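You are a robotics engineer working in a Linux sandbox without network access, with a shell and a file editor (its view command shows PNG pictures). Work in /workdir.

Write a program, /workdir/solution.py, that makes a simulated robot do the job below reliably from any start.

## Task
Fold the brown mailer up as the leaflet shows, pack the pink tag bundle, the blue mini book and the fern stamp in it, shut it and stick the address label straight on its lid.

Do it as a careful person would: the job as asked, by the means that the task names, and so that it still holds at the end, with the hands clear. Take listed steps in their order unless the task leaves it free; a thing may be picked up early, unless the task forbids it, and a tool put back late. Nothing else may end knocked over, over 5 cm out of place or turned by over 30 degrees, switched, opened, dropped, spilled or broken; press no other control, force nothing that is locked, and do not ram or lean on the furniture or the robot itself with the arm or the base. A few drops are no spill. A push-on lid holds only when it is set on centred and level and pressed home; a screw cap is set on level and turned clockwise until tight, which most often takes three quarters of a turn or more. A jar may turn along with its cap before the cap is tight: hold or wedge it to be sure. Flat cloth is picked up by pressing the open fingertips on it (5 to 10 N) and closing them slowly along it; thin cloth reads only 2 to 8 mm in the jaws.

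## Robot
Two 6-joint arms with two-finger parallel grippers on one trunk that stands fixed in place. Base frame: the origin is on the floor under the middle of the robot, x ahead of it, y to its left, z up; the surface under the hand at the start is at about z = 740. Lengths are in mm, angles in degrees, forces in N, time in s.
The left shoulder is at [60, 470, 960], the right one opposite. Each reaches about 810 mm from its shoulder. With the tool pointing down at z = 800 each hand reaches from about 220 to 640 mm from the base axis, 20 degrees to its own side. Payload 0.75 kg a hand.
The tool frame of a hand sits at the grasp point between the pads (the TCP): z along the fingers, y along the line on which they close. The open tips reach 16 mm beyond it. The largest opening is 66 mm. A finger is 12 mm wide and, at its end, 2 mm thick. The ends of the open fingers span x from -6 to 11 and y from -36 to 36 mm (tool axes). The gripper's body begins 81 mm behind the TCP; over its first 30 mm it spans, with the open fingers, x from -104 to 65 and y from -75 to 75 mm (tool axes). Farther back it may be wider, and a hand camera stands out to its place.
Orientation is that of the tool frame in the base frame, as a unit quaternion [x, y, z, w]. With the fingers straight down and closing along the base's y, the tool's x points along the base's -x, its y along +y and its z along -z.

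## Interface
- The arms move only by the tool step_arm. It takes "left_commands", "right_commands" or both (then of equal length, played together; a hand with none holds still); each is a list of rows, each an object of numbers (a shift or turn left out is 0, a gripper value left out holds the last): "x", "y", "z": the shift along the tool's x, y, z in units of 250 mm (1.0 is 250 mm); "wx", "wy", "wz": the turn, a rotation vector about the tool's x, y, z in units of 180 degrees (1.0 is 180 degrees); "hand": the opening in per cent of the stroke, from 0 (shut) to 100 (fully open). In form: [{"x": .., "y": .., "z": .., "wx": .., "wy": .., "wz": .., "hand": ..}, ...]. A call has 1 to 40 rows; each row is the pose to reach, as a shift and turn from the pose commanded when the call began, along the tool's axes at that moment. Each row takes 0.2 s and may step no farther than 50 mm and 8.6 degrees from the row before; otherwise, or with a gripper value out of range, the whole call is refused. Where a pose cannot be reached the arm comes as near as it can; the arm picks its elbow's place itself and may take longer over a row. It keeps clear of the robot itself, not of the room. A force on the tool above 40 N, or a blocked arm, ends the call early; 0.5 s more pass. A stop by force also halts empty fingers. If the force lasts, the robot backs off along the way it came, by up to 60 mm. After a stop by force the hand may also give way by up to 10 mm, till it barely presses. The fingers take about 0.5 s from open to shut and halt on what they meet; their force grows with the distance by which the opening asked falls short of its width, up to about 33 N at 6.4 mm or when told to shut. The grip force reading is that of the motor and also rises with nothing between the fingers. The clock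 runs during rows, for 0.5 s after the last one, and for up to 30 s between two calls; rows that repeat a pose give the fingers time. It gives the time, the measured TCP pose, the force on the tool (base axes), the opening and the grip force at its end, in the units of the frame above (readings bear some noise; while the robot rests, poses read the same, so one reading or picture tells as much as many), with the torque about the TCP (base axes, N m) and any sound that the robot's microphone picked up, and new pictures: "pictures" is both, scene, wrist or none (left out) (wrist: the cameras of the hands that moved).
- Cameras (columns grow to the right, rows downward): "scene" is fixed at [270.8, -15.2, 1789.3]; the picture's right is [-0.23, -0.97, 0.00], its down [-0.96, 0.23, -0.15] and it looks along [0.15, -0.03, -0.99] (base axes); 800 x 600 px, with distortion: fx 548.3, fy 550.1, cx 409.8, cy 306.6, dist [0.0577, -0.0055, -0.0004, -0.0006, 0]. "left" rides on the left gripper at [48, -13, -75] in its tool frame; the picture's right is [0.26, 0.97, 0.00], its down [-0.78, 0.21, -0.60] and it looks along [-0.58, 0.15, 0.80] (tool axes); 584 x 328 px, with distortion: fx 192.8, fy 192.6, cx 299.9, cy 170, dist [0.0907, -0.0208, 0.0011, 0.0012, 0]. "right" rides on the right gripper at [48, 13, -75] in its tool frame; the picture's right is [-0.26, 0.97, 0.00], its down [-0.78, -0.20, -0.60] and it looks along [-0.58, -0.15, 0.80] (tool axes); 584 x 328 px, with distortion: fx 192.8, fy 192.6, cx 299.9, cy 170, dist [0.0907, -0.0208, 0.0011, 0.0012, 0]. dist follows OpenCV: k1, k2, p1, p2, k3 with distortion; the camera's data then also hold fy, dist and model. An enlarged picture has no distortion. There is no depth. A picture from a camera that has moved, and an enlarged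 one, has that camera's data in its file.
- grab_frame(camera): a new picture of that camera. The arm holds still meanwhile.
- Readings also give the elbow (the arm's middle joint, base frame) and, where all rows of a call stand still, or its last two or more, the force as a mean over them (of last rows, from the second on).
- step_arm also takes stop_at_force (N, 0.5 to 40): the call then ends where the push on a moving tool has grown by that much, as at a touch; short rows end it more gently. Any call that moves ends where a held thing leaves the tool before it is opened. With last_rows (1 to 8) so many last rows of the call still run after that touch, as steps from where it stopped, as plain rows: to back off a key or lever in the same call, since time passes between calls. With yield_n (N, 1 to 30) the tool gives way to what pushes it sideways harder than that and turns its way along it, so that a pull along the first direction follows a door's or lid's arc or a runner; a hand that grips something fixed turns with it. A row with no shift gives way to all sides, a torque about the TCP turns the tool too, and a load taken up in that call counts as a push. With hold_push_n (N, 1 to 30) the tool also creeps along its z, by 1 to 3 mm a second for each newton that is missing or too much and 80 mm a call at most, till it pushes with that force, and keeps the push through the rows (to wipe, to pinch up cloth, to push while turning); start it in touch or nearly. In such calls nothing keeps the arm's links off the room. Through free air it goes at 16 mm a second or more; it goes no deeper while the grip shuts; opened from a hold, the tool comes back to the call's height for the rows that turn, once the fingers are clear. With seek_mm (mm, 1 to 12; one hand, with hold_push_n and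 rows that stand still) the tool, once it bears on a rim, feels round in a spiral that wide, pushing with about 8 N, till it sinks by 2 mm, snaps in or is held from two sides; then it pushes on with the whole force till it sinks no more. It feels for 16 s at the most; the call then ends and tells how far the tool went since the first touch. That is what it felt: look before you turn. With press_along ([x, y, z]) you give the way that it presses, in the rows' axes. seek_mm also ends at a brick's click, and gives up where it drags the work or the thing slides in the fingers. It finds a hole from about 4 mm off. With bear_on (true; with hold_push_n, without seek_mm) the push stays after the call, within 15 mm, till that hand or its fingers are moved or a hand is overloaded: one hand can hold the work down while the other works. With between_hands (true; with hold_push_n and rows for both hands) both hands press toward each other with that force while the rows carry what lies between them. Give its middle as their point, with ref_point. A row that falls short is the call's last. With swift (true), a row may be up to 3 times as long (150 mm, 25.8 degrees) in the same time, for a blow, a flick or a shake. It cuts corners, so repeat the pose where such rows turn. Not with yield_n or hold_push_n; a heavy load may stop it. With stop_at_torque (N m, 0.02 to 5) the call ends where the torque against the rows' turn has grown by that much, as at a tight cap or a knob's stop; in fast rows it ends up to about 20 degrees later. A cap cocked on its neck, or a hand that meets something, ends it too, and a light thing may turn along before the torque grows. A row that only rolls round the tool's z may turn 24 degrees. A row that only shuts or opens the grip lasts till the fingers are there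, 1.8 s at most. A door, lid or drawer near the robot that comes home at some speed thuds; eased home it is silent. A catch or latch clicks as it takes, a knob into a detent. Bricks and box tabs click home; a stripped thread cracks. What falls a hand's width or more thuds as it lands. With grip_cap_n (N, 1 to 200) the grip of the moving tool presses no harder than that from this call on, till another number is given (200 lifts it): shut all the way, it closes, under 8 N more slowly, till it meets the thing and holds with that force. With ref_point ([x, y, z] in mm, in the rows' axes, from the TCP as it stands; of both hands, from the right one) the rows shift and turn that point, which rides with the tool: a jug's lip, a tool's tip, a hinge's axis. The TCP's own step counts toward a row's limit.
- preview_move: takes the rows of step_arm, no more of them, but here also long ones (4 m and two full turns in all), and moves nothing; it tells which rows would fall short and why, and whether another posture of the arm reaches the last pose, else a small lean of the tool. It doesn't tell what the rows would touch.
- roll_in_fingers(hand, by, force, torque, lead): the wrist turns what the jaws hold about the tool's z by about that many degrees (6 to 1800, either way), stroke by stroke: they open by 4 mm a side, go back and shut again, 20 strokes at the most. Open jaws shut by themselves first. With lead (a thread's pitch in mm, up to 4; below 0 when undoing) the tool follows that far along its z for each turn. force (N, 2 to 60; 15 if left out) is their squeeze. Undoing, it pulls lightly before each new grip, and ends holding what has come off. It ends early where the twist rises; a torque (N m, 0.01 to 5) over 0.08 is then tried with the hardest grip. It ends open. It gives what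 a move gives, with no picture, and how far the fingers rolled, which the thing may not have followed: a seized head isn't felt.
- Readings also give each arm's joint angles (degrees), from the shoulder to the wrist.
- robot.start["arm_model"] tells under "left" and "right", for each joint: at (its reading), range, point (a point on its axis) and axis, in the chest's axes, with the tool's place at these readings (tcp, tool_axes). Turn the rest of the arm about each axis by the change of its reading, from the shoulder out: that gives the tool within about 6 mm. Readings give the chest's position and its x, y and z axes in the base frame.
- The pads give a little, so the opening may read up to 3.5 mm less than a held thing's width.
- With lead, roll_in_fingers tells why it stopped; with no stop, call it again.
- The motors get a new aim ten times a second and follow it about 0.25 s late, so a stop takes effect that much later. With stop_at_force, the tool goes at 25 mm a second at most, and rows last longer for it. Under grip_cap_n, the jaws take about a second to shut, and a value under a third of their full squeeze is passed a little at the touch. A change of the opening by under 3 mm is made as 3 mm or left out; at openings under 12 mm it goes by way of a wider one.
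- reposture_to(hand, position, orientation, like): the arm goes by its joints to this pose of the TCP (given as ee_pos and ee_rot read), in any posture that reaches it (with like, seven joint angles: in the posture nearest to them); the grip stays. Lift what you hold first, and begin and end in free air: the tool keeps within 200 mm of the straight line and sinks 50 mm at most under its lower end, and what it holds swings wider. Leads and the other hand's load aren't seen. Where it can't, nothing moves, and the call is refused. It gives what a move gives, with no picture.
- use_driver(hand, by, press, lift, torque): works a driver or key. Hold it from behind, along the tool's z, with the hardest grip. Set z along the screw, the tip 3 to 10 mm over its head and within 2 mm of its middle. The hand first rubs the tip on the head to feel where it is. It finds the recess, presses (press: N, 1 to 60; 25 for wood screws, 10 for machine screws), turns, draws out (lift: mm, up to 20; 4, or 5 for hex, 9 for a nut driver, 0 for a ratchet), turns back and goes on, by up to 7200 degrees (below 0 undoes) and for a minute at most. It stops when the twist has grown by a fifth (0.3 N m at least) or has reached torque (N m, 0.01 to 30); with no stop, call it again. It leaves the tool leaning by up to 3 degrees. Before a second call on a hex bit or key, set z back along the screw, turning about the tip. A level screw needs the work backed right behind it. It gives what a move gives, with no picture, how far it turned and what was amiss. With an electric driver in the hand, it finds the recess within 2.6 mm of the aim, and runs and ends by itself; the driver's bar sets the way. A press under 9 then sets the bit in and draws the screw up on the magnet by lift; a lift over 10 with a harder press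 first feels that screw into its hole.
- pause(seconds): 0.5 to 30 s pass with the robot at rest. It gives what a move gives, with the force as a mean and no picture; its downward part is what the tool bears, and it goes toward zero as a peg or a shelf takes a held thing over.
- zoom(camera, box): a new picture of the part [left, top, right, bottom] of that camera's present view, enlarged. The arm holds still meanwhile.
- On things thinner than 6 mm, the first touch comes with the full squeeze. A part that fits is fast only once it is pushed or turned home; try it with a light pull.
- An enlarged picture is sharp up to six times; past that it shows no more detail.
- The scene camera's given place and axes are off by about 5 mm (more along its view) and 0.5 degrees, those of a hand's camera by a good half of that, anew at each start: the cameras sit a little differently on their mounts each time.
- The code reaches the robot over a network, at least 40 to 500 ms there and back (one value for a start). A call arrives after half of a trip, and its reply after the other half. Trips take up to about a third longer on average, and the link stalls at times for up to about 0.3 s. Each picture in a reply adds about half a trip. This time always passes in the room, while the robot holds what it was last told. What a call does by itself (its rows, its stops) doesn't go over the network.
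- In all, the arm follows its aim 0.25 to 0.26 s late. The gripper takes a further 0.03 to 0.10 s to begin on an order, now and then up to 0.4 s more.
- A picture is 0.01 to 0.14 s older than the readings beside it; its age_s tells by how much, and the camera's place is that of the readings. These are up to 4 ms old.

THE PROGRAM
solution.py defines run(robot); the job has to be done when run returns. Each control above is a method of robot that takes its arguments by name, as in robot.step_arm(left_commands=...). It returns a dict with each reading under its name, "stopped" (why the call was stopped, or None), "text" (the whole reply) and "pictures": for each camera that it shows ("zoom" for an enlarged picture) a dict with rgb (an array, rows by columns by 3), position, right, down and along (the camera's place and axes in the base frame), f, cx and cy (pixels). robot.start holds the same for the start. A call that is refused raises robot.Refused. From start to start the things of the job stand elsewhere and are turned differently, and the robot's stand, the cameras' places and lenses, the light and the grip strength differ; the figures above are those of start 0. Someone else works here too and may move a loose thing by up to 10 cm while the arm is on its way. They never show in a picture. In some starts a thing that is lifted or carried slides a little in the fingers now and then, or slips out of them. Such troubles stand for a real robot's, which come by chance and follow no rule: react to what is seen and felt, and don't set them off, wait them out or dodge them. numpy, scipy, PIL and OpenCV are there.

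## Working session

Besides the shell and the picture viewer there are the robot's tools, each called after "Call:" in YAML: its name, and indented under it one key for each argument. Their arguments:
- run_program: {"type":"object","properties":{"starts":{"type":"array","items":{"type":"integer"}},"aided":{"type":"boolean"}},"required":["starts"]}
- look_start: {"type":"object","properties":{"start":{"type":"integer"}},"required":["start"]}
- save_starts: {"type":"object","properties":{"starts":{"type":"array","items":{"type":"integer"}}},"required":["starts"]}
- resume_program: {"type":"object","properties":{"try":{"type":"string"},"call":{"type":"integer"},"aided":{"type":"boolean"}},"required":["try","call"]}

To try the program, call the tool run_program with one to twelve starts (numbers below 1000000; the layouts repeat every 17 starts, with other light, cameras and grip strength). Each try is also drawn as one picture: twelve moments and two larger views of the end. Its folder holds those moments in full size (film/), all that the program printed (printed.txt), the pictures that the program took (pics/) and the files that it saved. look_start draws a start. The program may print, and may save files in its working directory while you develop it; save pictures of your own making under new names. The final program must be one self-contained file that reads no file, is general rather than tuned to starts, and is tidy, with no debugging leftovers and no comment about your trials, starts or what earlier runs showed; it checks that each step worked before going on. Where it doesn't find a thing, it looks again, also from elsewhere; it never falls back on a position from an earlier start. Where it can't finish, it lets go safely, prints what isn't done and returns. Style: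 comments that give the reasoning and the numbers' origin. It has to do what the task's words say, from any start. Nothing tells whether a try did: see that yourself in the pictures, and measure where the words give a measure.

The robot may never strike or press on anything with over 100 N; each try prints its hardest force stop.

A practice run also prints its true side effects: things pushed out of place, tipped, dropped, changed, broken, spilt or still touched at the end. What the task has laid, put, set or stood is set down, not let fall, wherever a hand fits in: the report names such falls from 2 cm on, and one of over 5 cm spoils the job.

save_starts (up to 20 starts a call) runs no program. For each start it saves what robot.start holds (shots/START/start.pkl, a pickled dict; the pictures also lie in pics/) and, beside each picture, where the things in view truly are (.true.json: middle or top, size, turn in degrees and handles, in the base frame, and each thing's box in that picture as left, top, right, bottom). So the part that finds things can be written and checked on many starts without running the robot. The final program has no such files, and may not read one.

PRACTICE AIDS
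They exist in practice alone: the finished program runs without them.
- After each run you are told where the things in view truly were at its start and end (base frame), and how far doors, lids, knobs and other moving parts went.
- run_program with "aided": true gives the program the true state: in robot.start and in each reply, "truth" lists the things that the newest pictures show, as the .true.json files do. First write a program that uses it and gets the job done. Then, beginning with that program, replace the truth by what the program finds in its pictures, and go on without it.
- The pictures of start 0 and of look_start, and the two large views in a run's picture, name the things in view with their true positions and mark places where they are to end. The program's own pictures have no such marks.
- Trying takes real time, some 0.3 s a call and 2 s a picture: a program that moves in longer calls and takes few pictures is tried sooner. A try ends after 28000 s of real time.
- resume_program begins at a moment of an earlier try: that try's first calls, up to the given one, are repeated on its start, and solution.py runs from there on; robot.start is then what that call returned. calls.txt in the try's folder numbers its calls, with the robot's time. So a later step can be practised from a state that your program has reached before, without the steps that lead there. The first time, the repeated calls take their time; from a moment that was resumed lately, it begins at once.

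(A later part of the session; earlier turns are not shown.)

View /workdir/runs/060_start2/film.png

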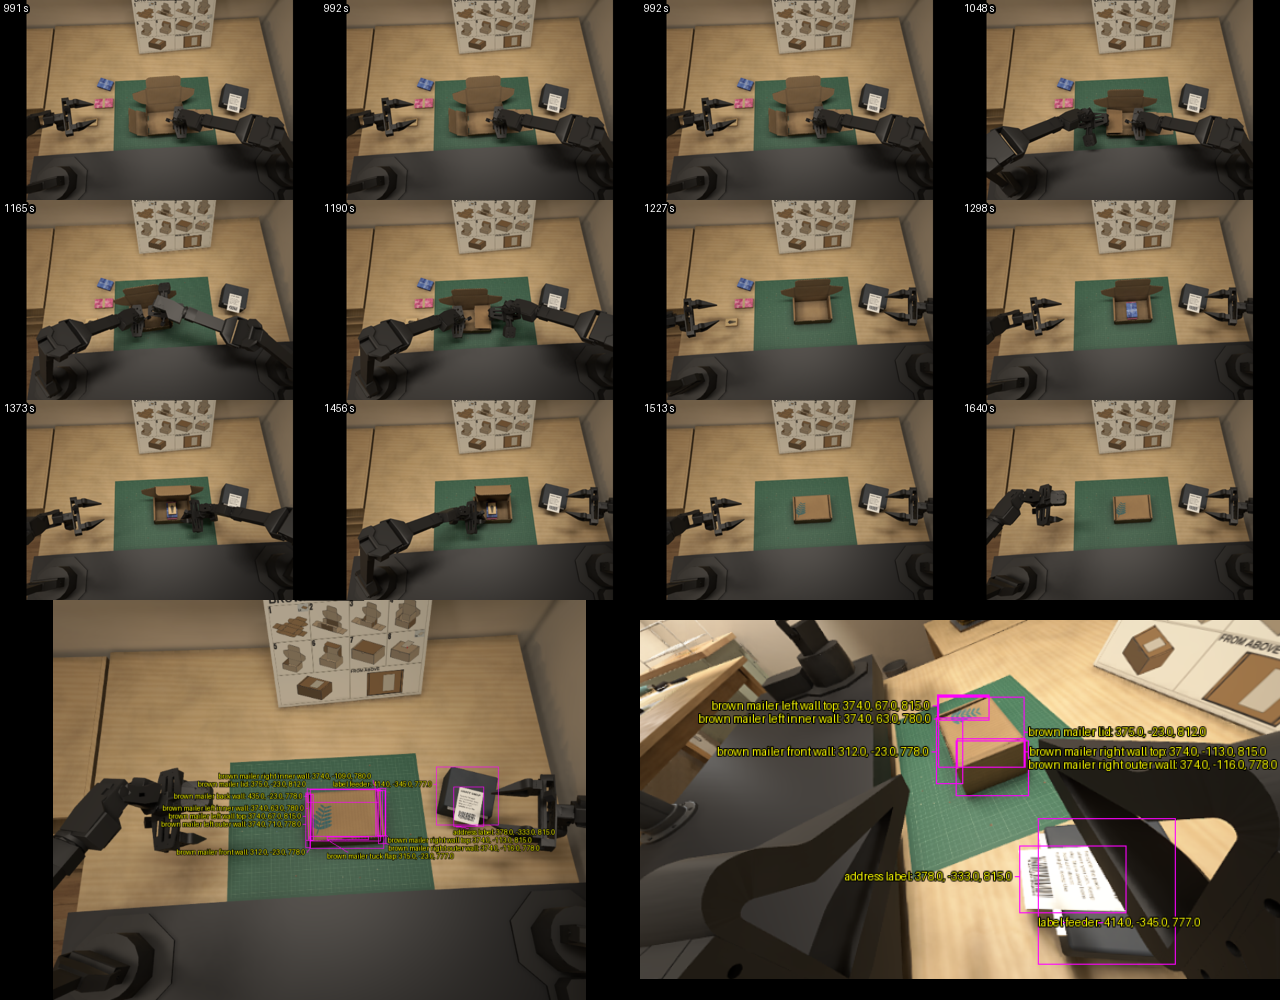

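```bash
cd /workdir; wc -l src/*.py dev.py mock.py; cat src/a_base.py src/b_model.py src/c_view.py
```

```text
   54 src/a_base.py
  178 src/b_model.py
   63 src/c_view.py
  265 src/d_arm.py
  143 src/e_fit.py
   72 src/f_survey.py
  272 src/h_bench.py
  390 src/i_fold.py
  255 src/j_pack.py
  197 dev.py
   94 mock.py
 1983 total
import re

import numpy as np
import cv2
from scipy.spatial.transform import Rotation as Rot

X, Y, Z = np.eye(3)
TABLE = 740.0           # height of the table top, from the task


def vec(*x):
    return np.array(x, float)


def unit(v):
    v = np.asarray(v, float)
    return v / np.linalg.norm(v)


def turn(rotvec):
    """Rotation matrix of a rotation vector in degrees."""
    return cv2.Rodrigues(np.radians(np.asarray(rotvec, float)))[0]


def turn_of(R):
    """Rotation vector of a matrix, in degrees."""
    return np.degrees(Rot.from_matrix(R).as_rotvec())


def axes(z, y):
    """Tool orientation with the fingers along z, closing as nearly as possible along y."""
    z = unit(z)
    y = unit(np.asarray(y, float) - z * np.dot(y, z))
    return np.column_stack([np.cross(y, z), y, z])


def cosd(a):
    return np.cos(np.radians(a))


def sind(a):
    return np.sin(np.radians(a))


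def wrap(a, period=360.0):
    return (a + period / 2) % period - period / 2


def pointing(heading, tilt, roll=0.0):
    """Tool axes for fingers that point to this compass heading, tilt degrees below the level.

    With no roll the jaws close on a level line and the camera hangs under the hand.
    """
    return turn(Z * heading) @ turn(Y * (tilt - 90)) @ np.diag([-1.0, 1, -1]) @ turn(Z * roll)


# ---------------------------------------------------------------- the mailer
# Mailer axes: u from the front wall to the back wall, v to the left, w up from the table;
# the origin is under the middle of the bottom. Measures are those of the flat blank, in mm.
CARD = 3.0


def mirrored(half):
    return half + [(u, -v) for u, v in reversed(half)]


def build_panels():
    """name: (parent, point on the crease, axis of folding, outline), parents first."""
    panels = {
        'bottom': (None, (0, 0), Z, mirrored([(-61.5, 93.3), (61.5, 93.3)])),
        'front': ('bottom', (-61.5, 0), Y, mirrored(
            [(-61.5, 90), (-134, 90), (-134, 11), (-127, 8), (-124, 2)])),
        'back': ('bottom', (61.5, 0), -Y, mirrored([(61.5, 90), (134.5, 90)])),
        'lid': ('back', (134.5, 0), -Y, mirrored([(134.5, 82), (255, 82)])),
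        'flap': ('lid', (255, 0), -Y, mirrored(
            [(255, 77), (300, 77), (310, 74.3), (317.3, 67), (320, 57)])),
    }
    ear = [(65.3, 89.7), (65.5, 143), (69.5, 146.5), (116.6, 146.5), (130.1, 122.2), (133, 89.7)]
    wing = [(137.3, 81.7), (139.5, 92), (143.7, 101.9), (156.4, 117.8), (171, 131.8),
            (187.9, 145.2), (224.9, 145.2), (246.4, 81.7)]
    for s, n in ((1, 'L'), (-1, 'R')):
        def side(points, su=1):
            return [(su * u, s * v) for u, v in points]
        panels['front ear ' + n] = ('front', (0, s * 89.7), s * X, side(ear, -1))
        panels['back ear ' + n] = ('back', (0, s * 89.7), s * X, side(ear))
        panels['wing ' + n] = ('lid', (0, s * 81.7), s * X, side(wing))
        panels['outer ' + n] = ('bottom', (0, s * 93.3), s * X, side(
            [(-62.7, 93.3), (-62.7, 166.5), (62.7, 166.5), (62.7, 93.3)]))
        panels['top ' + n] = ('outer ' + n, (0, s * 166.5), s * X, side(
            [(-59.3, 166.5), (-59.3, 173.1), (59.3, 173.1), (59.3, 166.5)]))
        panels['inner ' + n] = ('top ' + n, (0, s * 173.1), s * X, side(
            [(-59.3, 173.1), (-56.1, 243.4), (-44, 243.4), (-43, 246.4), (-23, 246.4), (-22, 243.4),
             (22, 243.4), (23, 246.4), (43, 246.4), (44, 243.4), (56.1, 243.4), (59.3, 173.1)]))
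    return panels


PANELS = build_panels()
NAMES = list(PANELS)
SLOTS = [[(su * u, sv * v) for u, v in ((20, 84.4), (45.4, 84.4), (45.4, 89.2), (20, 89.2))]
         for su in (1, -1) for sv in (1, -1)]


def flat_cell(u, v):
    """Row and column of a point of the blank in FLAT, whose cells are half a millimetre wide."""
    return (np.clip(np.rint(2 * (u + 150)), 0, 979).astype(int),
            np.clip(np.rint(2 * (v + 260)), 0, 1039).astype(int))


def build_flat():
    flat = np.full((980, 1040), -1, np.int16)
    shapes = [(i, p[3]) for i, p in enumerate(PANELS.values())] + [(-1, s) for s in SLOTS]
    for i, outline in shapes:
        row, col = flat_cell(*np.array(outline, float).T)
        cv2.fillPoly(flat, [np.column_stack([col, row]).astype(np.int32)], i)
    return flat


FLAT = build_flat()     # which panel each point of the blank belongs to


def build_rims(step=4.0):
    """Points along all cut edges and creases: panel, place, outward normal, whether cut."""
    rims = []
    shapes = [(i, p[3]) for i, p in enumerate(PANELS.values())] + [(0, s) for s in SLOTS]
    for i, outline in shapes:
        outline = np.array(outline, float)
        for a, b in zip(outline, np.roll(outline, -1, 0)):
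            length = np.linalg.norm(b - a)
            count = int(length / step) if length > 7 else 0
            for k in range(count):
                p = a + (b - a) * (k + 0.5) / count
                n = vec(a[1] - b[1], b[0] - a[0]) / length
                if FLAT[flat_cell(*(p - 1.2 * n))] != i:
                    n = -n
                beyond = FLAT[flat_cell(*(p + 1.2 * n))]
                if beyond != i:
                    rims.append((i, *p, *n, beyond < 0))
    rims = np.array(rims)
    zero = np.zeros(len(rims))
    return (rims[:, 0].astype(int), np.column_stack([rims[:, 1:3], zero + CARD / 2]),
            np.column_stack([rims[:, 3:5], zero]), rims[:, 5] > 0)


RIM_PANEL, RIM_POINT, RIM_NORMAL, RIM_CUT = build_rims()


class Mailer:
    """Where the mailer lies and how far each crease is folded, in degrees."""

    def __init__(self, x, y, yaw, folds=None):
        self.x, self.y, self.yaw = x, y, yaw
        self.folds = {name: 0.0 for name in NAMES}
        self.folds.update(folds or {})

    def copy(self, folds=None):
        return Mailer(self.x, self.y, self.yaw, {**self.folds, **(folds or {})})

    @property
    def R(self):
        return turn(Z * self.yaw)

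    def at(self, u, v, w):
        return vec(self.x, self.y, TABLE) + self.R @ vec(u, v, w)

    def local(self, p):
        return (p - vec(self.x, self.y, TABLE)) @ self.R

    def apart(self, other):
        """How far the farthest corner of the bottom, 112 mm from its middle, is from the other's."""
        return np.hypot(self.x - other.x, self.y - other.y) + 112 * np.radians(abs(self.yaw - other.yaw))

    def frames(self):
        """Per panel, the turn and shift that take its points from the flat blank to the room."""
        frames = {}
        for name, (parent, crease, axis, _) in PANELS.items():
            if parent is None:
                frames[name] = (self.R, vec(self.x, self.y, TABLE))
            else:
                R, t = frames[parent]
                Q, c = turn(axis * self.folds[name]), vec(*crease, CARD / 2)
                frames[name] = (R @ Q, t + R @ (c - Q @ c))
        return (np.array([f[0] for f in frames.values()]), np.array([f[1] for f in frames.values()]))

    def point(self, name, u, v, w=CARD / 2):
        """Where a point of the flat blank now is."""
        Rs, ts = self.frames()
        i = NAMES.index(name)
        return Rs[i] @ vec(u, v, w) + ts[i]

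    def outline(self):
        """Points along all edges and creases."""
        Rs, ts = self.frames()
        return np.einsum('nij,nj->ni', Rs[RIM_PANEL], RIM_POINT) + ts[RIM_PANEL]

    def hits(self, eye, targets):
        """First panel on each line from eye through a target, and how far along (1: the target)."""
        first, nearest = np.full(len(targets), -1), np.full(len(targets), np.inf)
        for i, (R, t) in enumerate(zip(*self.frames())):
            start, along = (eye - t) @ R, (targets - eye) @ R
            face = CARD if start[2] > CARD / 2 else 0.0
            s = (face - start[2]) / np.where(np.abs(along[:, 2]) < 1e-9, 1e-9, along[:, 2])
            p = start + s[:, None] * along
            hit = (FLAT[flat_cell(p[:, 0], p[:, 1])] == i) & (s > 0) & (s < nearest)
            first[hit], nearest[hit] = i, s[hit]
        return first, nearest


# ---------------------------------------------------------------- the other things
# Length, width and height, largest first: the order in which they stack.
ITEMS = {'pink tag bundle': (95, 50, 16), 'blue mini book': (76, 54, 16), 'fern stamp': (60, 40, 17)}
LABEL_SIZE, FEEDER_SIZE, FEEDER_TOP = (90, 60, 0), (112, 118, 75), TABLE + 75
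LABEL_PLACE = -20       # the leaflet shows the label this far to the right of the lid's middle
HOME = (366, -20, 0)    # where both hands can work all round the built box


class Thing:
    """A block: its middle, the heading of its long side, and its size."""

    def __init__(self, centre, yaw, size):
        self.centre, self.yaw, self.size = np.array(centre, float), yaw, np.array(size, float)

    def at(self, u, v, w=0):
        return self.centre + turn(Z * self.yaw) @ vec(u, v, w)

    def corners(self, margin=0):
        return np.array([self.at(*(self.size / 2 + margin) * (u, v, w))
                         for u in (1, -1) for v in (1, -1) for w in (1, -1)])

    def gap(self, points):
        """How near these points come to the thing, as seen from above."""
        beyond = np.abs((points - self.centre) @ turn(Z * self.yaw))[:, :2] - self.size[:2] / 2
        return np.where(beyond.max(1) > 0, np.hypot(*np.maximum(beyond, 0).T), beyond.max(1)).min()


# ---------------------------------------------------------------- pictures
class View:
    """A picture with its camera."""

    def __init__(self, picture):
        self.rgb = picture['rgb']
        self.eye = np.array(picture['position'], float)
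        R = np.column_stack([picture['right'], picture['down'], picture['along']]).astype(float)
        self.R = Rot.from_matrix(R).as_matrix()
        self.f = vec(picture['f'], picture.get('fy', picture['f']))
        self.c = vec(picture['cx'], picture['cy'])
        dist = picture.get('dist')
        self.dist = np.zeros(5) if dist is None else np.array(dist, float)

    def moved(self, R, shift, about):
        """The same picture with its camera turned about a point and shifted."""
        other = object.__new__(View)
        other.__dict__.update(self.__dict__)
        other.R, other.eye = R @ self.R, about + R @ (self.eye - about) + shift
        return other

    def pixel(self, points):
        p = (np.asarray(points, float) - self.eye) @ self.R
        depth = np.maximum(p[..., 2], 1.0)
        # Far outside the picture the lens polynomial would fold points back into it.
        x, y = np.clip(p[..., 0] / depth, -2.2, 2.2), np.clip(p[..., 1] / depth, -2.2, 2.2)
        k1, k2, p1, p2, k3 = self.dist
        r2 = np.minimum(x * x + y * y, 3.2)
        g = 1 + r2 * (k1 + r2 * (k2 + r2 * k3))
        return self.c + self.f * np.stack([x * g + 2 * p1 * x * y + p2 * (r2 + 2 * x * x),
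                                           y * g + 2 * p2 * x * y + p1 * (r2 + 2 * y * y)], -1)

    def rays(self, pixels):
        ideal = ((np.asarray(pixels, float) - self.c) / self.f).reshape(-1, 1, 2)
        xy = cv2.undistortPoints(ideal, np.eye(3), self.dist).reshape(-1, 2)
        return np.column_stack([xy, np.ones(len(xy))]) @ self.R.T

    def on_level(self, pixels, z):
        rays = self.rays(pixels)
        return self.eye + rays * ((z - self.eye[2]) / rays[:, 2])[:, None]

    def inside(self, pixels, margin=2):
        h, w = self.rgb.shape[:2]
        return ((pixels[..., 0] > margin) & (pixels[..., 0] < w - 1 - margin)
                & (pixels[..., 1] > margin) & (pixels[..., 1] < h - 1 - margin))

    def sample(self, pixels, image=None):
        """Colours at a table (rows, columns, 2) of pixels; black outside the picture."""
        return cv2.remap(self.rgb if image is None else image, pixels.astype(np.float32), None,
                         cv2.INTER_LINEAR)

    def plan(self, xs, ys, z):
        """The picture laid on the level z: one row for each of xs, one column for each of ys."""
        grid = np.stack([*np.meshgrid(xs, ys, indexing='ij'), np.full((len(xs), len(ys)), z)], -1)
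        return self.sample(self.pixel(grid))


def tints(rgb):
    """Log brightness, log red over green and log green over blue: shade changes only the first."""
    log = np.log(rgb.astype(np.float32) + 6)
    return np.stack([log.mean(-1), log[..., 0] - log[..., 1], log[..., 1] - log[..., 2]], -1)
```

```bash
cd /workdir; cat src/d_arm.py
```

```text
# ---------------------------------------------------------------- arms
JOINTS = [0, 1, 3, 4, 5, 6]     # of the seven readings, the third is not a joint
TIP = vec(2, 0, 16)             # middle of the shut fingertips, in tool axes
JAW = 0.33                      # how far each fingertip is from that middle, for one per cent of opening
FREE = np.zeros(3)              # no push
STIFFNESS = vec(0.9, 4.6, 4.0, 0.3, 1.2, 0.2)       # of the joints, N m for each degree


class Failed(Exception):
    """A step did not work."""


class Arm:
    """Kinematics of one arm. Joint angles are as the motors read them; poses are true ones."""

    def __init__(self, side, start):
        model = start['arm_model'][side]
        chest = vec(*start['chest position'])
        self.side, self.sign = side, 1 if side == 'left' else -1
        self.home = np.array(model['at'])[JOINTS]
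        self.range = np.array(model['range'])[JOINTS]
        self.points = np.array(model['point'])[JOINTS] + chest
        self.axes = np.array([unit(a) for a in np.array(model['axis'])[JOINTS]])
        self.tool = (vec(*model['tcp']) + chest, Rot.from_matrix(np.array(model['tool_axes']).T).as_matrix())
        self.offsets = np.zeros(6)      # true joint angles less their readings
        self.mount = np.zeros(6)        # turn and shift of the camera on its mount
        self.q = self.home.copy()       # last reading
        self.aim = self.home.copy()     # where the joints are meant to be
        self.told = self.tool           # the pose last commanded
        self.way = np.zeros(6)          # which way each joint last turned
        self.trim = np.zeros(6)         # what the model of the lag misses
        self.opening = 100.0
        self.push = FREE                # the force that the fingertips are to exert
        self.carrying = False

    def chain(self, q):
        """Joint axes, points on them and the tool pose for these angles."""
        R, t, joint_axes, points = np.eye(3), np.zeros(3), [], []
        for axis, point, angle in zip(self.axes, self.points, q - self.home):
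            joint_axes.append(R @ axis)
            points.append(R @ point + t)
            Q = turn(axis * angle)
            t = t + R @ (point - Q @ point)
            R = R @ Q
        return np.array(joint_axes), np.array(points), R @ self.tool[0] + t, R @ self.tool[1]

    def pose(self, q=None):
        """True place of the fingertips' middle and the tool's axes."""
        _, _, p, R = self.chain((self.q if q is None else q) + self.offsets)
        return p + R @ TIP, R

    def miss(self):
        """From where the fingertips are meant to be to where they are."""
        return self.pose()[0] - self.pose(self.aim)[0]

    def solve(self, tip, R, q):
        """Joint angles near q for this pose, or None if it is out of reach."""
        q = q + self.offsets
        for _ in range(40):
            joint_axes, points, p, now = self.chain(q)
            p = p + now @ TIP
            miss = np.r_[tip - p, 200 * np.radians(turn_of(R @ now.T))]
            if np.abs(miss).max() < 0.02:
                return q - self.offsets
            J = np.vstack([np.cross(joint_axes, p - points).T, 200 * joint_axes.T])
            step = np.degrees(np.linalg.solve(J.T @ J + 4 * np.eye(6), J.T @ miss))
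            q = q + step * min(1, 20 / np.abs(step).max())
        return None

    def postures(self, tip, R):
        """All elbow-up joint angles within the joints' ranges that give this pose."""
        wrist = tip - 216 * R[:, 2] - self.points[1]
        heading = np.degrees(np.arctan2(wrist[1], wrist[0])) * self.axes[0][2]
        found = []
        for roll in (0, 90, 180, -90):
            q = self.solve(tip, R, vec(heading, 25, 90, roll, 50, 0))
            if q is not None:
                q = wrap(q)
                for c in (q, wrap(q * vec(1, 1, 1, 1, -1, 1) + vec(0, 0, 0, 180, 0, 180))):
                    c = self.solve(tip, R, c)
                    if c is not None and self.margin(c) > 0:
                        found.append(c)
                break
        return found

    def room(self, q, poses):
        """The least margin on the way from q through these poses; below zero if one is out of reach.

        A wrist that is nearly straight counts as a small margin, since its joints spin there.
        """
        least = self.margin(q)
        for tip, R, *_ in poses:
            start, now = self.pose(q)
            for part in (0.25, 0.5, 0.75, 1):
                q = self.solve(start + (tip - start) * part, turn(turn_of(R @ now.T) * part) @ now, q)
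                if q is None:
                    return -99
                least = min(least, self.margin(q), abs(q[4]) / 2)
        return least

    def posture_for(self, poses):
        """A rating, and the posture at the first pose that leaves the most room for the others."""
        return max(((min(self.room(q, poses[1:]), 15) - abs(q[3]) / 100 + (q[4] > 0), q)
                    for q in self.postures(*poses[0][:2])), key=lambda option: option[0], default=(-99, None))

    def choose(self, choices, poses):
        """The first of the choices whose poses leave some room, else the one that leaves the most."""
        return max(choices, key=lambda choice: min(self.posture_for(poses(choice))[0], 6))

    def margin(self, q):
        """Degrees left to the nearest end of a joint's range; the elbow locks straight near 11."""
        return min((q - self.range[:, 0]).min(), (self.range[:, 1] - q).min(), q[2] - 20)

    def lag(self, q):
        """How far each joint sags under the arm's weight, and how far friction holds it back.

        The links weigh about 0.8, 0.9 and 0.85 kg; the joints give 0.15 degrees for each N m.
        """
        joint_axes, points, p, R = self.chain(q)
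        torque = np.zeros(6)
        for kg, centre, joints in ((0.8, 0.45 * points[1] + 0.55 * points[2], 2),
                                   (0.9, (points[2] + points[4]) / 2, 3),
                                   (0.85, p + R @ vec(8, 0, -120), 6)):
            moments = np.cross(centre - points[:joints], -0.00981 * kg * Z)
            torque[:joints] += np.sum(moments * joint_axes[:joints], 1)
        return 0.15 * torque, vec(0.3, 0.24, 0.25, 0.25, 0.17, 0.35) + 0.07 * np.abs(torque)

    def order(self, q):
        """The pose to command so that the joints come to rest at q, exerting self.push."""
        change = q - self.aim
        # Below 0.04 degrees a joint is not worth dragging through its band of friction.
        self.way = np.where(np.abs(change) > 0.04, np.sign(change), self.way)
        self.aim = q
        sag, band = self.lag(q)
        joint_axes, points, p, R = self.chain(q)
        strain = np.cross(joint_axes, p + R @ TIP - points) @ self.push / 1000 / STIFFNESS
        return self.chain(q - sag + self.way * band + strain + self.trim)[2:]

    def halted(self):
        """A stop makes the pose of that moment the commanded one, and the arm then sags from it."""
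        sag, band = self.lag(self.q)
        self.told = self.chain(self.q - sag + np.clip(sag, -band, band))[2:]
        self.aim, self.way, self.push = self.q, np.sign(sag), FREE


class Robot:
    """Both arms, moved by waypoints (fingertip place, tool axes, opening in per cent, push)."""

    def __init__(self, link):
        self.link = link
        self.left, self.right = self.arms = [Arm(side, link.start) for side in ('left', 'right')]
        self.clicks = 0
        self.note(link.start)

    def note(self, reply):
        self.reply = reply
        self.clicks += sum(line.count('click') for line in reply['text'].split('\n') if line.startswith('heard'))
        for arm in self.arms:
            arm.q = np.array(reply[arm.side + '_joint angles'])[JOINTS]
            arm.width = reply[arm.side + '_gripper_width']
            arm.force = vec(*reply[arm.side + '_contact_force'])
        return reply

    def wait(self, seconds):
        self.note(self.link.pause(seconds=seconds))

    def plan(self, paths, step, partly):
        """Joint angles and opening for each row, the hands passing their waypoints together."""
        state = {arm: (*arm.pose(arm.aim), arm.opening, arm.push) for arm in paths}
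        rows = {arm: [] for arm in paths}
        q = {arm: arm.aim for arm in paths}
        for i in range(max(len(path) for path in paths.values())):
            goal = {}
            for arm, path in paths.items():
                given = list(path[i]) if i < len(path) else []
                goal[arm] = [old if new is None else new for old, new in zip(state[arm], given + [None] * 4)]
            turns = {arm: turn_of(goal[arm][1] @ state[arm][1].T) for arm in paths}
            # Room is left below a row's limits of 50 mm and 8.6 degrees for the lag's sake.
            count = max(int(np.ceil(max(np.linalg.norm(goal[arm][0] - state[arm][0]) / step,
                                        np.linalg.norm(goal[arm][3] - state[arm][3]) / 3,
                                        np.linalg.norm(turns[arm]) / 5, 1) - 1e-6)) for arm in paths)
            for arm in paths:
                tip, R, _, push = state[arm]
                for part in np.arange(1, count + 1) / count:
                    q[arm] = arm.solve(tip + (goal[arm][0] - tip) * part, turn(turns[arm] * part) @ R, q[arm])
                    if q[arm] is None or arm.margin(q[arm]) < 0:
                        if partly:
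                            return rows
                        raise Failed('the %s hand cannot reach %s' % (arm.side, np.round(goal[arm][0])))
                    rows[arm].append((q[arm], goal[arm][2], push + (goal[arm][3] - push) * part))
            state = goal
        return rows

    def move(self, paths, step=25, partly=False, **options):
        """Play the waypoints of one hand or both, at most step mm a row; partly: as far as one hand can reach."""
        rows = self.plan(paths, step, partly)
        first, count = 0, len(next(iter(rows.values())))
        while first < count:
            commands = {}
            for arm in rows:
                p0, R0 = arm.told
                commands[arm.side + '_commands'] = lines = []
                for q, arm.opening, arm.push in rows[arm][first:first + 40]:
                    arm.told = p, R = arm.order(q)
                    numbers = np.r_[R0.T @ (p - p0) / 250, turn_of(R0.T @ R) / 180, arm.opening]
                    lines.append(dict(zip(('x', 'y', 'z', 'wx', 'wy', 'wz', 'hand'), map(float, numbers))))
            stopped = self.note(self.link.step_arm(**commands, **options))['stopped']
            if not stopped:
                first += 40
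                continue
            for arm in rows:
                arm.halted()
            # Card that brushes both fingers counts as held; losing it is no reason to stop.
            row = re.search(r'row (\d+).*left the tool', stopped)
            if not row or any(arm.carrying for arm in rows):
                raise Failed(stopped)
            first += max(int(row.group(1)) - 1, 0)

    def swing(self, arm, tip, R, later=()):
        """Go by the joints, through free air, into a posture that leaves room for the later poses."""
        rating, q = arm.posture_for([(tip, R), *later])
        if rating < -2:
            raise Failed('the %s hand cannot reach its work' % arm.side)
        self.repose(arm, q)

    def repose(self, arm, q, splits=3):
        """Go to these joint angles; where the robot finds no way, go by way of their half."""
        start = arm.q
        arm.aim, arm.trim, arm.push = start, np.zeros(6), FREE
        p, R = arm.order(q)
        try:
            self.note(self.link.reposture_to(hand=arm.side, position=p.tolist(), like=np.insert(q, 2, 0).tolist(),
                                             orientation=Rot.from_matrix(R).as_quat().tolist()))
            arm.told = p, R
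        except self.link.Refused as refusal:
            arm.aim = start
            if not splits:
                raise Failed(str(refusal))
            self.repose(arm, (start + q) / 2, splits - 1)
            self.repose(arm, q, splits - 1)

    def settle(self, *arms, within=1.0):
        """Trim the command until the fingertips are where they are meant to be; gives what is left.

        A hand that does not come nearer is touching something, and its trim is taken back.
        """
        before = {arm: (np.inf, arm.trim) for arm in arms}
        for _ in range(3):
            paths = {}
            for arm, (last, trim) in list(before.items()):
                off = np.linalg.norm(arm.miss())
                if off > 0.8 * last and off > 3:
                    arm.trim, paths[arm] = trim, [()]
                    del before[arm]
                elif off > within:
                    before[arm], paths[arm] = (off, arm.trim), [arm.pose(arm.aim)]
                    # A joint that was dragged to the end of its band shows what the model misses.
                    lag = np.where((arm.aim - arm.q) * arm.way > 0, arm.aim - arm.q, 0)
                    arm.trim, arm.aim = arm.trim + lag * min(1, 6 / off), arm.q
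            if not paths:
                break
            self.move(paths)
        return max(np.linalg.norm(arm.miss()) for arm in arms)
```

```bash
cd /workdir; cat src/e_fit.py src/f_survey.py
```

```text
# ---------------------------------------------------------------- fitting the model to pictures
def refine(residuals, x, sigma, scale, rounds=4):
    """Robust least squares from x, with a prior of width sigma about zero; also gives its spread."""
    for _ in range(rounds):
        r = residuals(x)
        J = np.array([(residuals(x + 0.01 * e) - r) / 0.01 for e in np.eye(len(x))]).T
        weight = 1 / (scale ** 2 + r ** 2)
        H = J.T @ (weight[:, None] * J) + np.diag(1 / sigma ** 2)
        x = x - np.linalg.solve(H, J.T @ (weight * r) + x / sigma ** 2)
    return x, np.sqrt(np.diag(np.linalg.inv(H)))


def is_card(tint):
    return (tint[..., 0] > 3.6) & (tint[..., 1] > 0) & (tint[..., 2] > 0.1)


def is_mat(tint):
    return (tint[..., 0] > 3.3) & (tint[..., 1] < -0.1)


class Shot:
    """A picture as taken, which yields its true view once the camera's errors are known."""

    def __init__(self, picture, arm=None):
        self.given, self.arm = View(picture), arm
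        self.tint = cv2.GaussianBlur(tints(self.given.rgb), (0, 0), 0.7)
        if arm:
            self.q = arm.q
            self.tcp, self.R = arm.chain(arm.q)[2:]

    def view(self, scene_error, q=None):
        """The camera's true view, or the one it would have with the arm's joints at q."""
        if not self.arm:
            return self.given.moved(turn(scene_error[:3]), scene_error[3:], self.given.eye)
        p, R = self.arm.chain((self.q if q is None else q) + self.arm.offsets)[2:]
        mount = self.arm.mount
        return self.given.moved(R @ turn(mount[:3]) @ self.R.T, p + R @ mount[3:] - self.tcp, self.tcp)


def rim_points(frames, eye, rims):
    """These rim points on the face that the eye sees, with the outward normal and the tangent."""
    R = frames[0][RIM_PANEL[rims]]
    p = np.einsum('nij,nj->ni', R, RIM_POINT[rims]) + frames[1][RIM_PANEL[rims]]
    face = R[:, :, 2]
    p = p + face * np.sign(np.sum((eye - p) * face, 1))[:, None] * CARD / 2
    normal = np.einsum('nij,nj->ni', R, RIM_NORMAL[rims])
    return p, normal, np.cross(face, normal)


def rim_pixels(view, frames, rims):
    """Those of the rim points that lie in the picture, their pixels and their outward normals there."""
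    p, normal, tangent = rim_points(frames, view.eye, rims)
    pixels = view.pixel(p)
    along = view.pixel(p + tangent) - pixels
    across = np.column_stack([-along[:, 1], along[:, 0]]) / (np.linalg.norm(along, axis=1)[:, None] + 1e-9)
    across *= np.sign(np.sum((view.pixel(p + normal) - pixels) * across, 1))[:, None]
    seen = view.inside(pixels, 4) & ((p - view.eye) @ view.R[:, 2] > 30)
    return rims[seen], pixels[seen], across[seen]


def edges_on_mat(shot, view, frames, reach):
    """Where card gives way to the green mat within reach pixels of each cut edge of the model."""
    rims, pixels, across = rim_pixels(view, frames, np.flatnonzero(RIM_CUT))
    if not len(rims):
        return rims, pixels, across
    s = np.arange(-reach - 2, reach + 2.1, 0.5)
    line = view.sample(pixels[:, None] + s[None, :, None] * across[:, None], shot.tint)
    s = s[4:-4]
    level = line[..., 1] + 0.5 * line[..., 0]
    score = (level[:, 2:-6] - level[:, 6:-2]) * is_card(line[:, :-8]) * is_mat(line[:, 8:])
    score = score * np.exp(-0.25 * (s / reach) ** 2)
    near = np.abs(s - s[score.argmax(1), None]) < 1.6
    slope = np.maximum(0, -np.gradient(level, axis=1))[:, 4:-4] ** 2 * near + 1e-12
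    pixels = pixels + ((slope * s).sum(1) / slope.sum(1))[:, None] * across
    found = score.max(1) > 0.15
    return rims[found], pixels[found], across[found]


def misfit(view, frames, edges):
    """Pixels by which the model misses each edge that was found."""
    rims, pixels, across = edges
    return np.sum((view.pixel(rim_points(frames, view.eye, rims)[0]) - pixels) * across, 1)


def trace_blank(shot, view, mailer):
    """The flat blank's edges in one picture, whose camera may be some degrees off."""
    frames = mailer.frames()
    about = shot.tcp if shot.arm else mailer.at(0, 0, 0)

    def shifted(x):
        return view.moved(turn(x[:3]), x[3:], about)
    x = np.zeros(6)
    for reach in (30, 22, 16, 10, 6, 4, 3, 2, 2) if shot.arm else (10, 6, 4, 3, 2, 2):
        edges = edges_on_mat(shot, shifted(x), frames, reach)
        if len(edges[0]) < 40:
            return None
        x, _ = refine(lambda x: misfit(shifted(x), frames, edges), x, vec(3, 3, 3, 8, 8, 8), max(0.6, reach / 2))
    good = np.abs(misfit(shifted(x), frames, edges)) < 1
    return [part[good] for part in edges] if good.mean() > 0.7 else None


def find_blank(shot):
    """Rough place of the flat blank: where its outline has card inside and the mat outside."""
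    cell = 3.0
    xs, ys = np.arange(-150, 900, cell), np.arange(-600, 600, cell)
    tint = tints(shot.given.plan(xs, ys, TABLE + CARD))
    mat, card = is_mat(tint).astype(np.float32), is_card(tint).astype(np.float32)
    span = np.arange(-120, 121) * cell
    offsets = np.stack(np.meshgrid(span, span, indexing='ij'), -1)
    best = (0, None)
    for yaw in range(-90, 91, 3):
        blank = (FLAT[flat_cell(*np.moveaxis(offsets @ turn(Z * yaw)[:2, :2], -1, 0))] >= 0).astype(np.float32)
        outside = cv2.dilate(blank, np.ones((9, 9))) - blank
        inside = blank - cv2.erode(blank, np.ones((9, 9)))
        score = (cv2.matchTemplate(mat, outside - blank, cv2.TM_CCORR)
                 + 0.3 * cv2.matchTemplate(card, inside, cv2.TM_CCORR)) / outside.sum()
        row, col = np.unravel_index(score.argmax(), score.shape)
        if score[row, col] > best[0]:
            best = (score[row, col], Mailer(xs[row + 120], ys[col + 120], yaw))
    return best[1] if best[0] > 0.4 else None


def calibrate(traced, mailer, arms):
    """Fit the blank's place, the joints' offsets and all cameras' errors to the traced edges.

    The priors are the task's figures: joints some degrees off, cameras half a degree and 5 mm.
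    """
    def apply(x):
        for arm, part in zip(arms, (x[9:21], x[21:33])):
            arm.offsets, arm.mount = part[:6], part[6:]
        return Mailer(mailer.x + x[0], mailer.y + x[1], mailer.yaw + x[2]), x[3:9]

    def residuals(x):
        blank, scene_error = apply(x)
        frames = blank.frames()
        return np.concatenate([misfit(shot.view(scene_error), frames, edges) for shot, edges in traced])
    sigma = np.r_[20, 20, 5, [0.5] * 3, [5] * 3, np.tile(np.r_[[2.5] * 6, [0.3] * 3, [3] * 3], 2)]
    x = np.zeros(33)
    for scale in (20, 6, 2):
        x, _ = refine(residuals, x, sigma, scale, 3)
    return (*apply(x), np.median(np.abs(residuals(x))))


# ---------------------------------------------------------------- first look
def park(b, *arms):
    """Hands out to the sides, clear of the table and of the scene camera's view."""
    for arm in arms:
        b.swing(arm, vec(250, arm.sign * 520, 1080), pointing(0, 90))
        b.duty[arm] = 'away'


def shoot(b, arm=None):
    camera = arm.side if arm else 'scene'
    return Shot(b.link.grab_frame(camera=camera)['pictures'][camera], arm)


def close_up(b, arm, points):
    """An enlarged picture of these points; the robot widens the frame to the picture's shape."""
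    view = b.cameras[arm].view(b.scene_error, arm and arm.q)
    size = vec(*view.rgb.shape[1::-1])
    pixels = np.clip(view.pixel(points), 0, size)
    # Past six times there is no more detail.
    span = size * np.clip(((np.ptp(pixels, axis=0) + 24) / size).max(), 1 / 6, 1)
    corner = np.clip((pixels.min(0) + pixels.max(0) - span) / 2, 0, size - span)
    box = [int(x) for x in (*corner, *(corner + span))]
    return Shot(b.link.zoom(camera=arm.side if arm else 'scene', box=box)['pictures']['zoom'], arm)


def sight_blank(b):
    """The flat blank in the scene camera's picture: the picture, the rough place and the edges."""
    shot = shoot(b)
    mailer = find_blank(shot)
    if mailer:
        shot = close_up(b, None, mailer.outline())
        edges = trace_blank(shot, shot.given, mailer)
        if edges:
            return shot, mailer, edges
    raise Failed('the flat mailer is not in sight')


def measure_robot(b):
    """Use the flat blank as a target to measure the errors of arms and cameras."""
    park(b, *b.arms)
    shot, mailer, edges = sight_blank(b)
    traced = [(shot, edges)]
    for arm in b.arms:
        s = arm.sign
        # Postures like those of the work: from the side, the front and the back, rolled both ways.
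        for x, y, heading, tilt, roll in ((310, 200, -60, 88, 0), (310, 170, -90, 60, 80), (270, 40, -10, 70, 80),
                                          (270, 60, 0, 75, 0), (320, -30, -60, 75, -70), (340, 130, -90, 55, -90),
                                          (440, 130, -130, 70, -60), (430, 120, -140, 75, 10), (370, 120, -90, 70, 0),
                                          (320, 290, -78, 16, 180)):
            b.swing(arm, vec(x, s * y, 880 if tilt > 20 else 975), pointing(s * heading, tilt, s * roll))
            b.wait(0.5)
            shot = shoot(b, arm)
            edges = trace_blank(shot, shot.view(None), mailer)
            if edges:
                traced.append((shot, edges))
        park(b, arm)
    # The blank has to have lain still meanwhile, and each hand has to have seen it from most places.
    if sight_blank(b)[1].apart(mailer) > 12 or min(sum(s.arm is arm for s, _ in traced) for arm in b.arms) < 6:
        raise Failed('the mailer was not seen lying still')
    mailer, scene_error, spread = calibrate(traced, mailer, b.arms)
    if spread > 1:
        raise Failed('the pictures of the mailer do not agree')
    b.mailer, b.scene_error = mailer, scene_error


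def survey(b):
    b.until(lambda: b.mailer, lambda: measure_robot(b), 3)
    for name in ITEMS:
        find_item(b, name)
    find_label(b)
```

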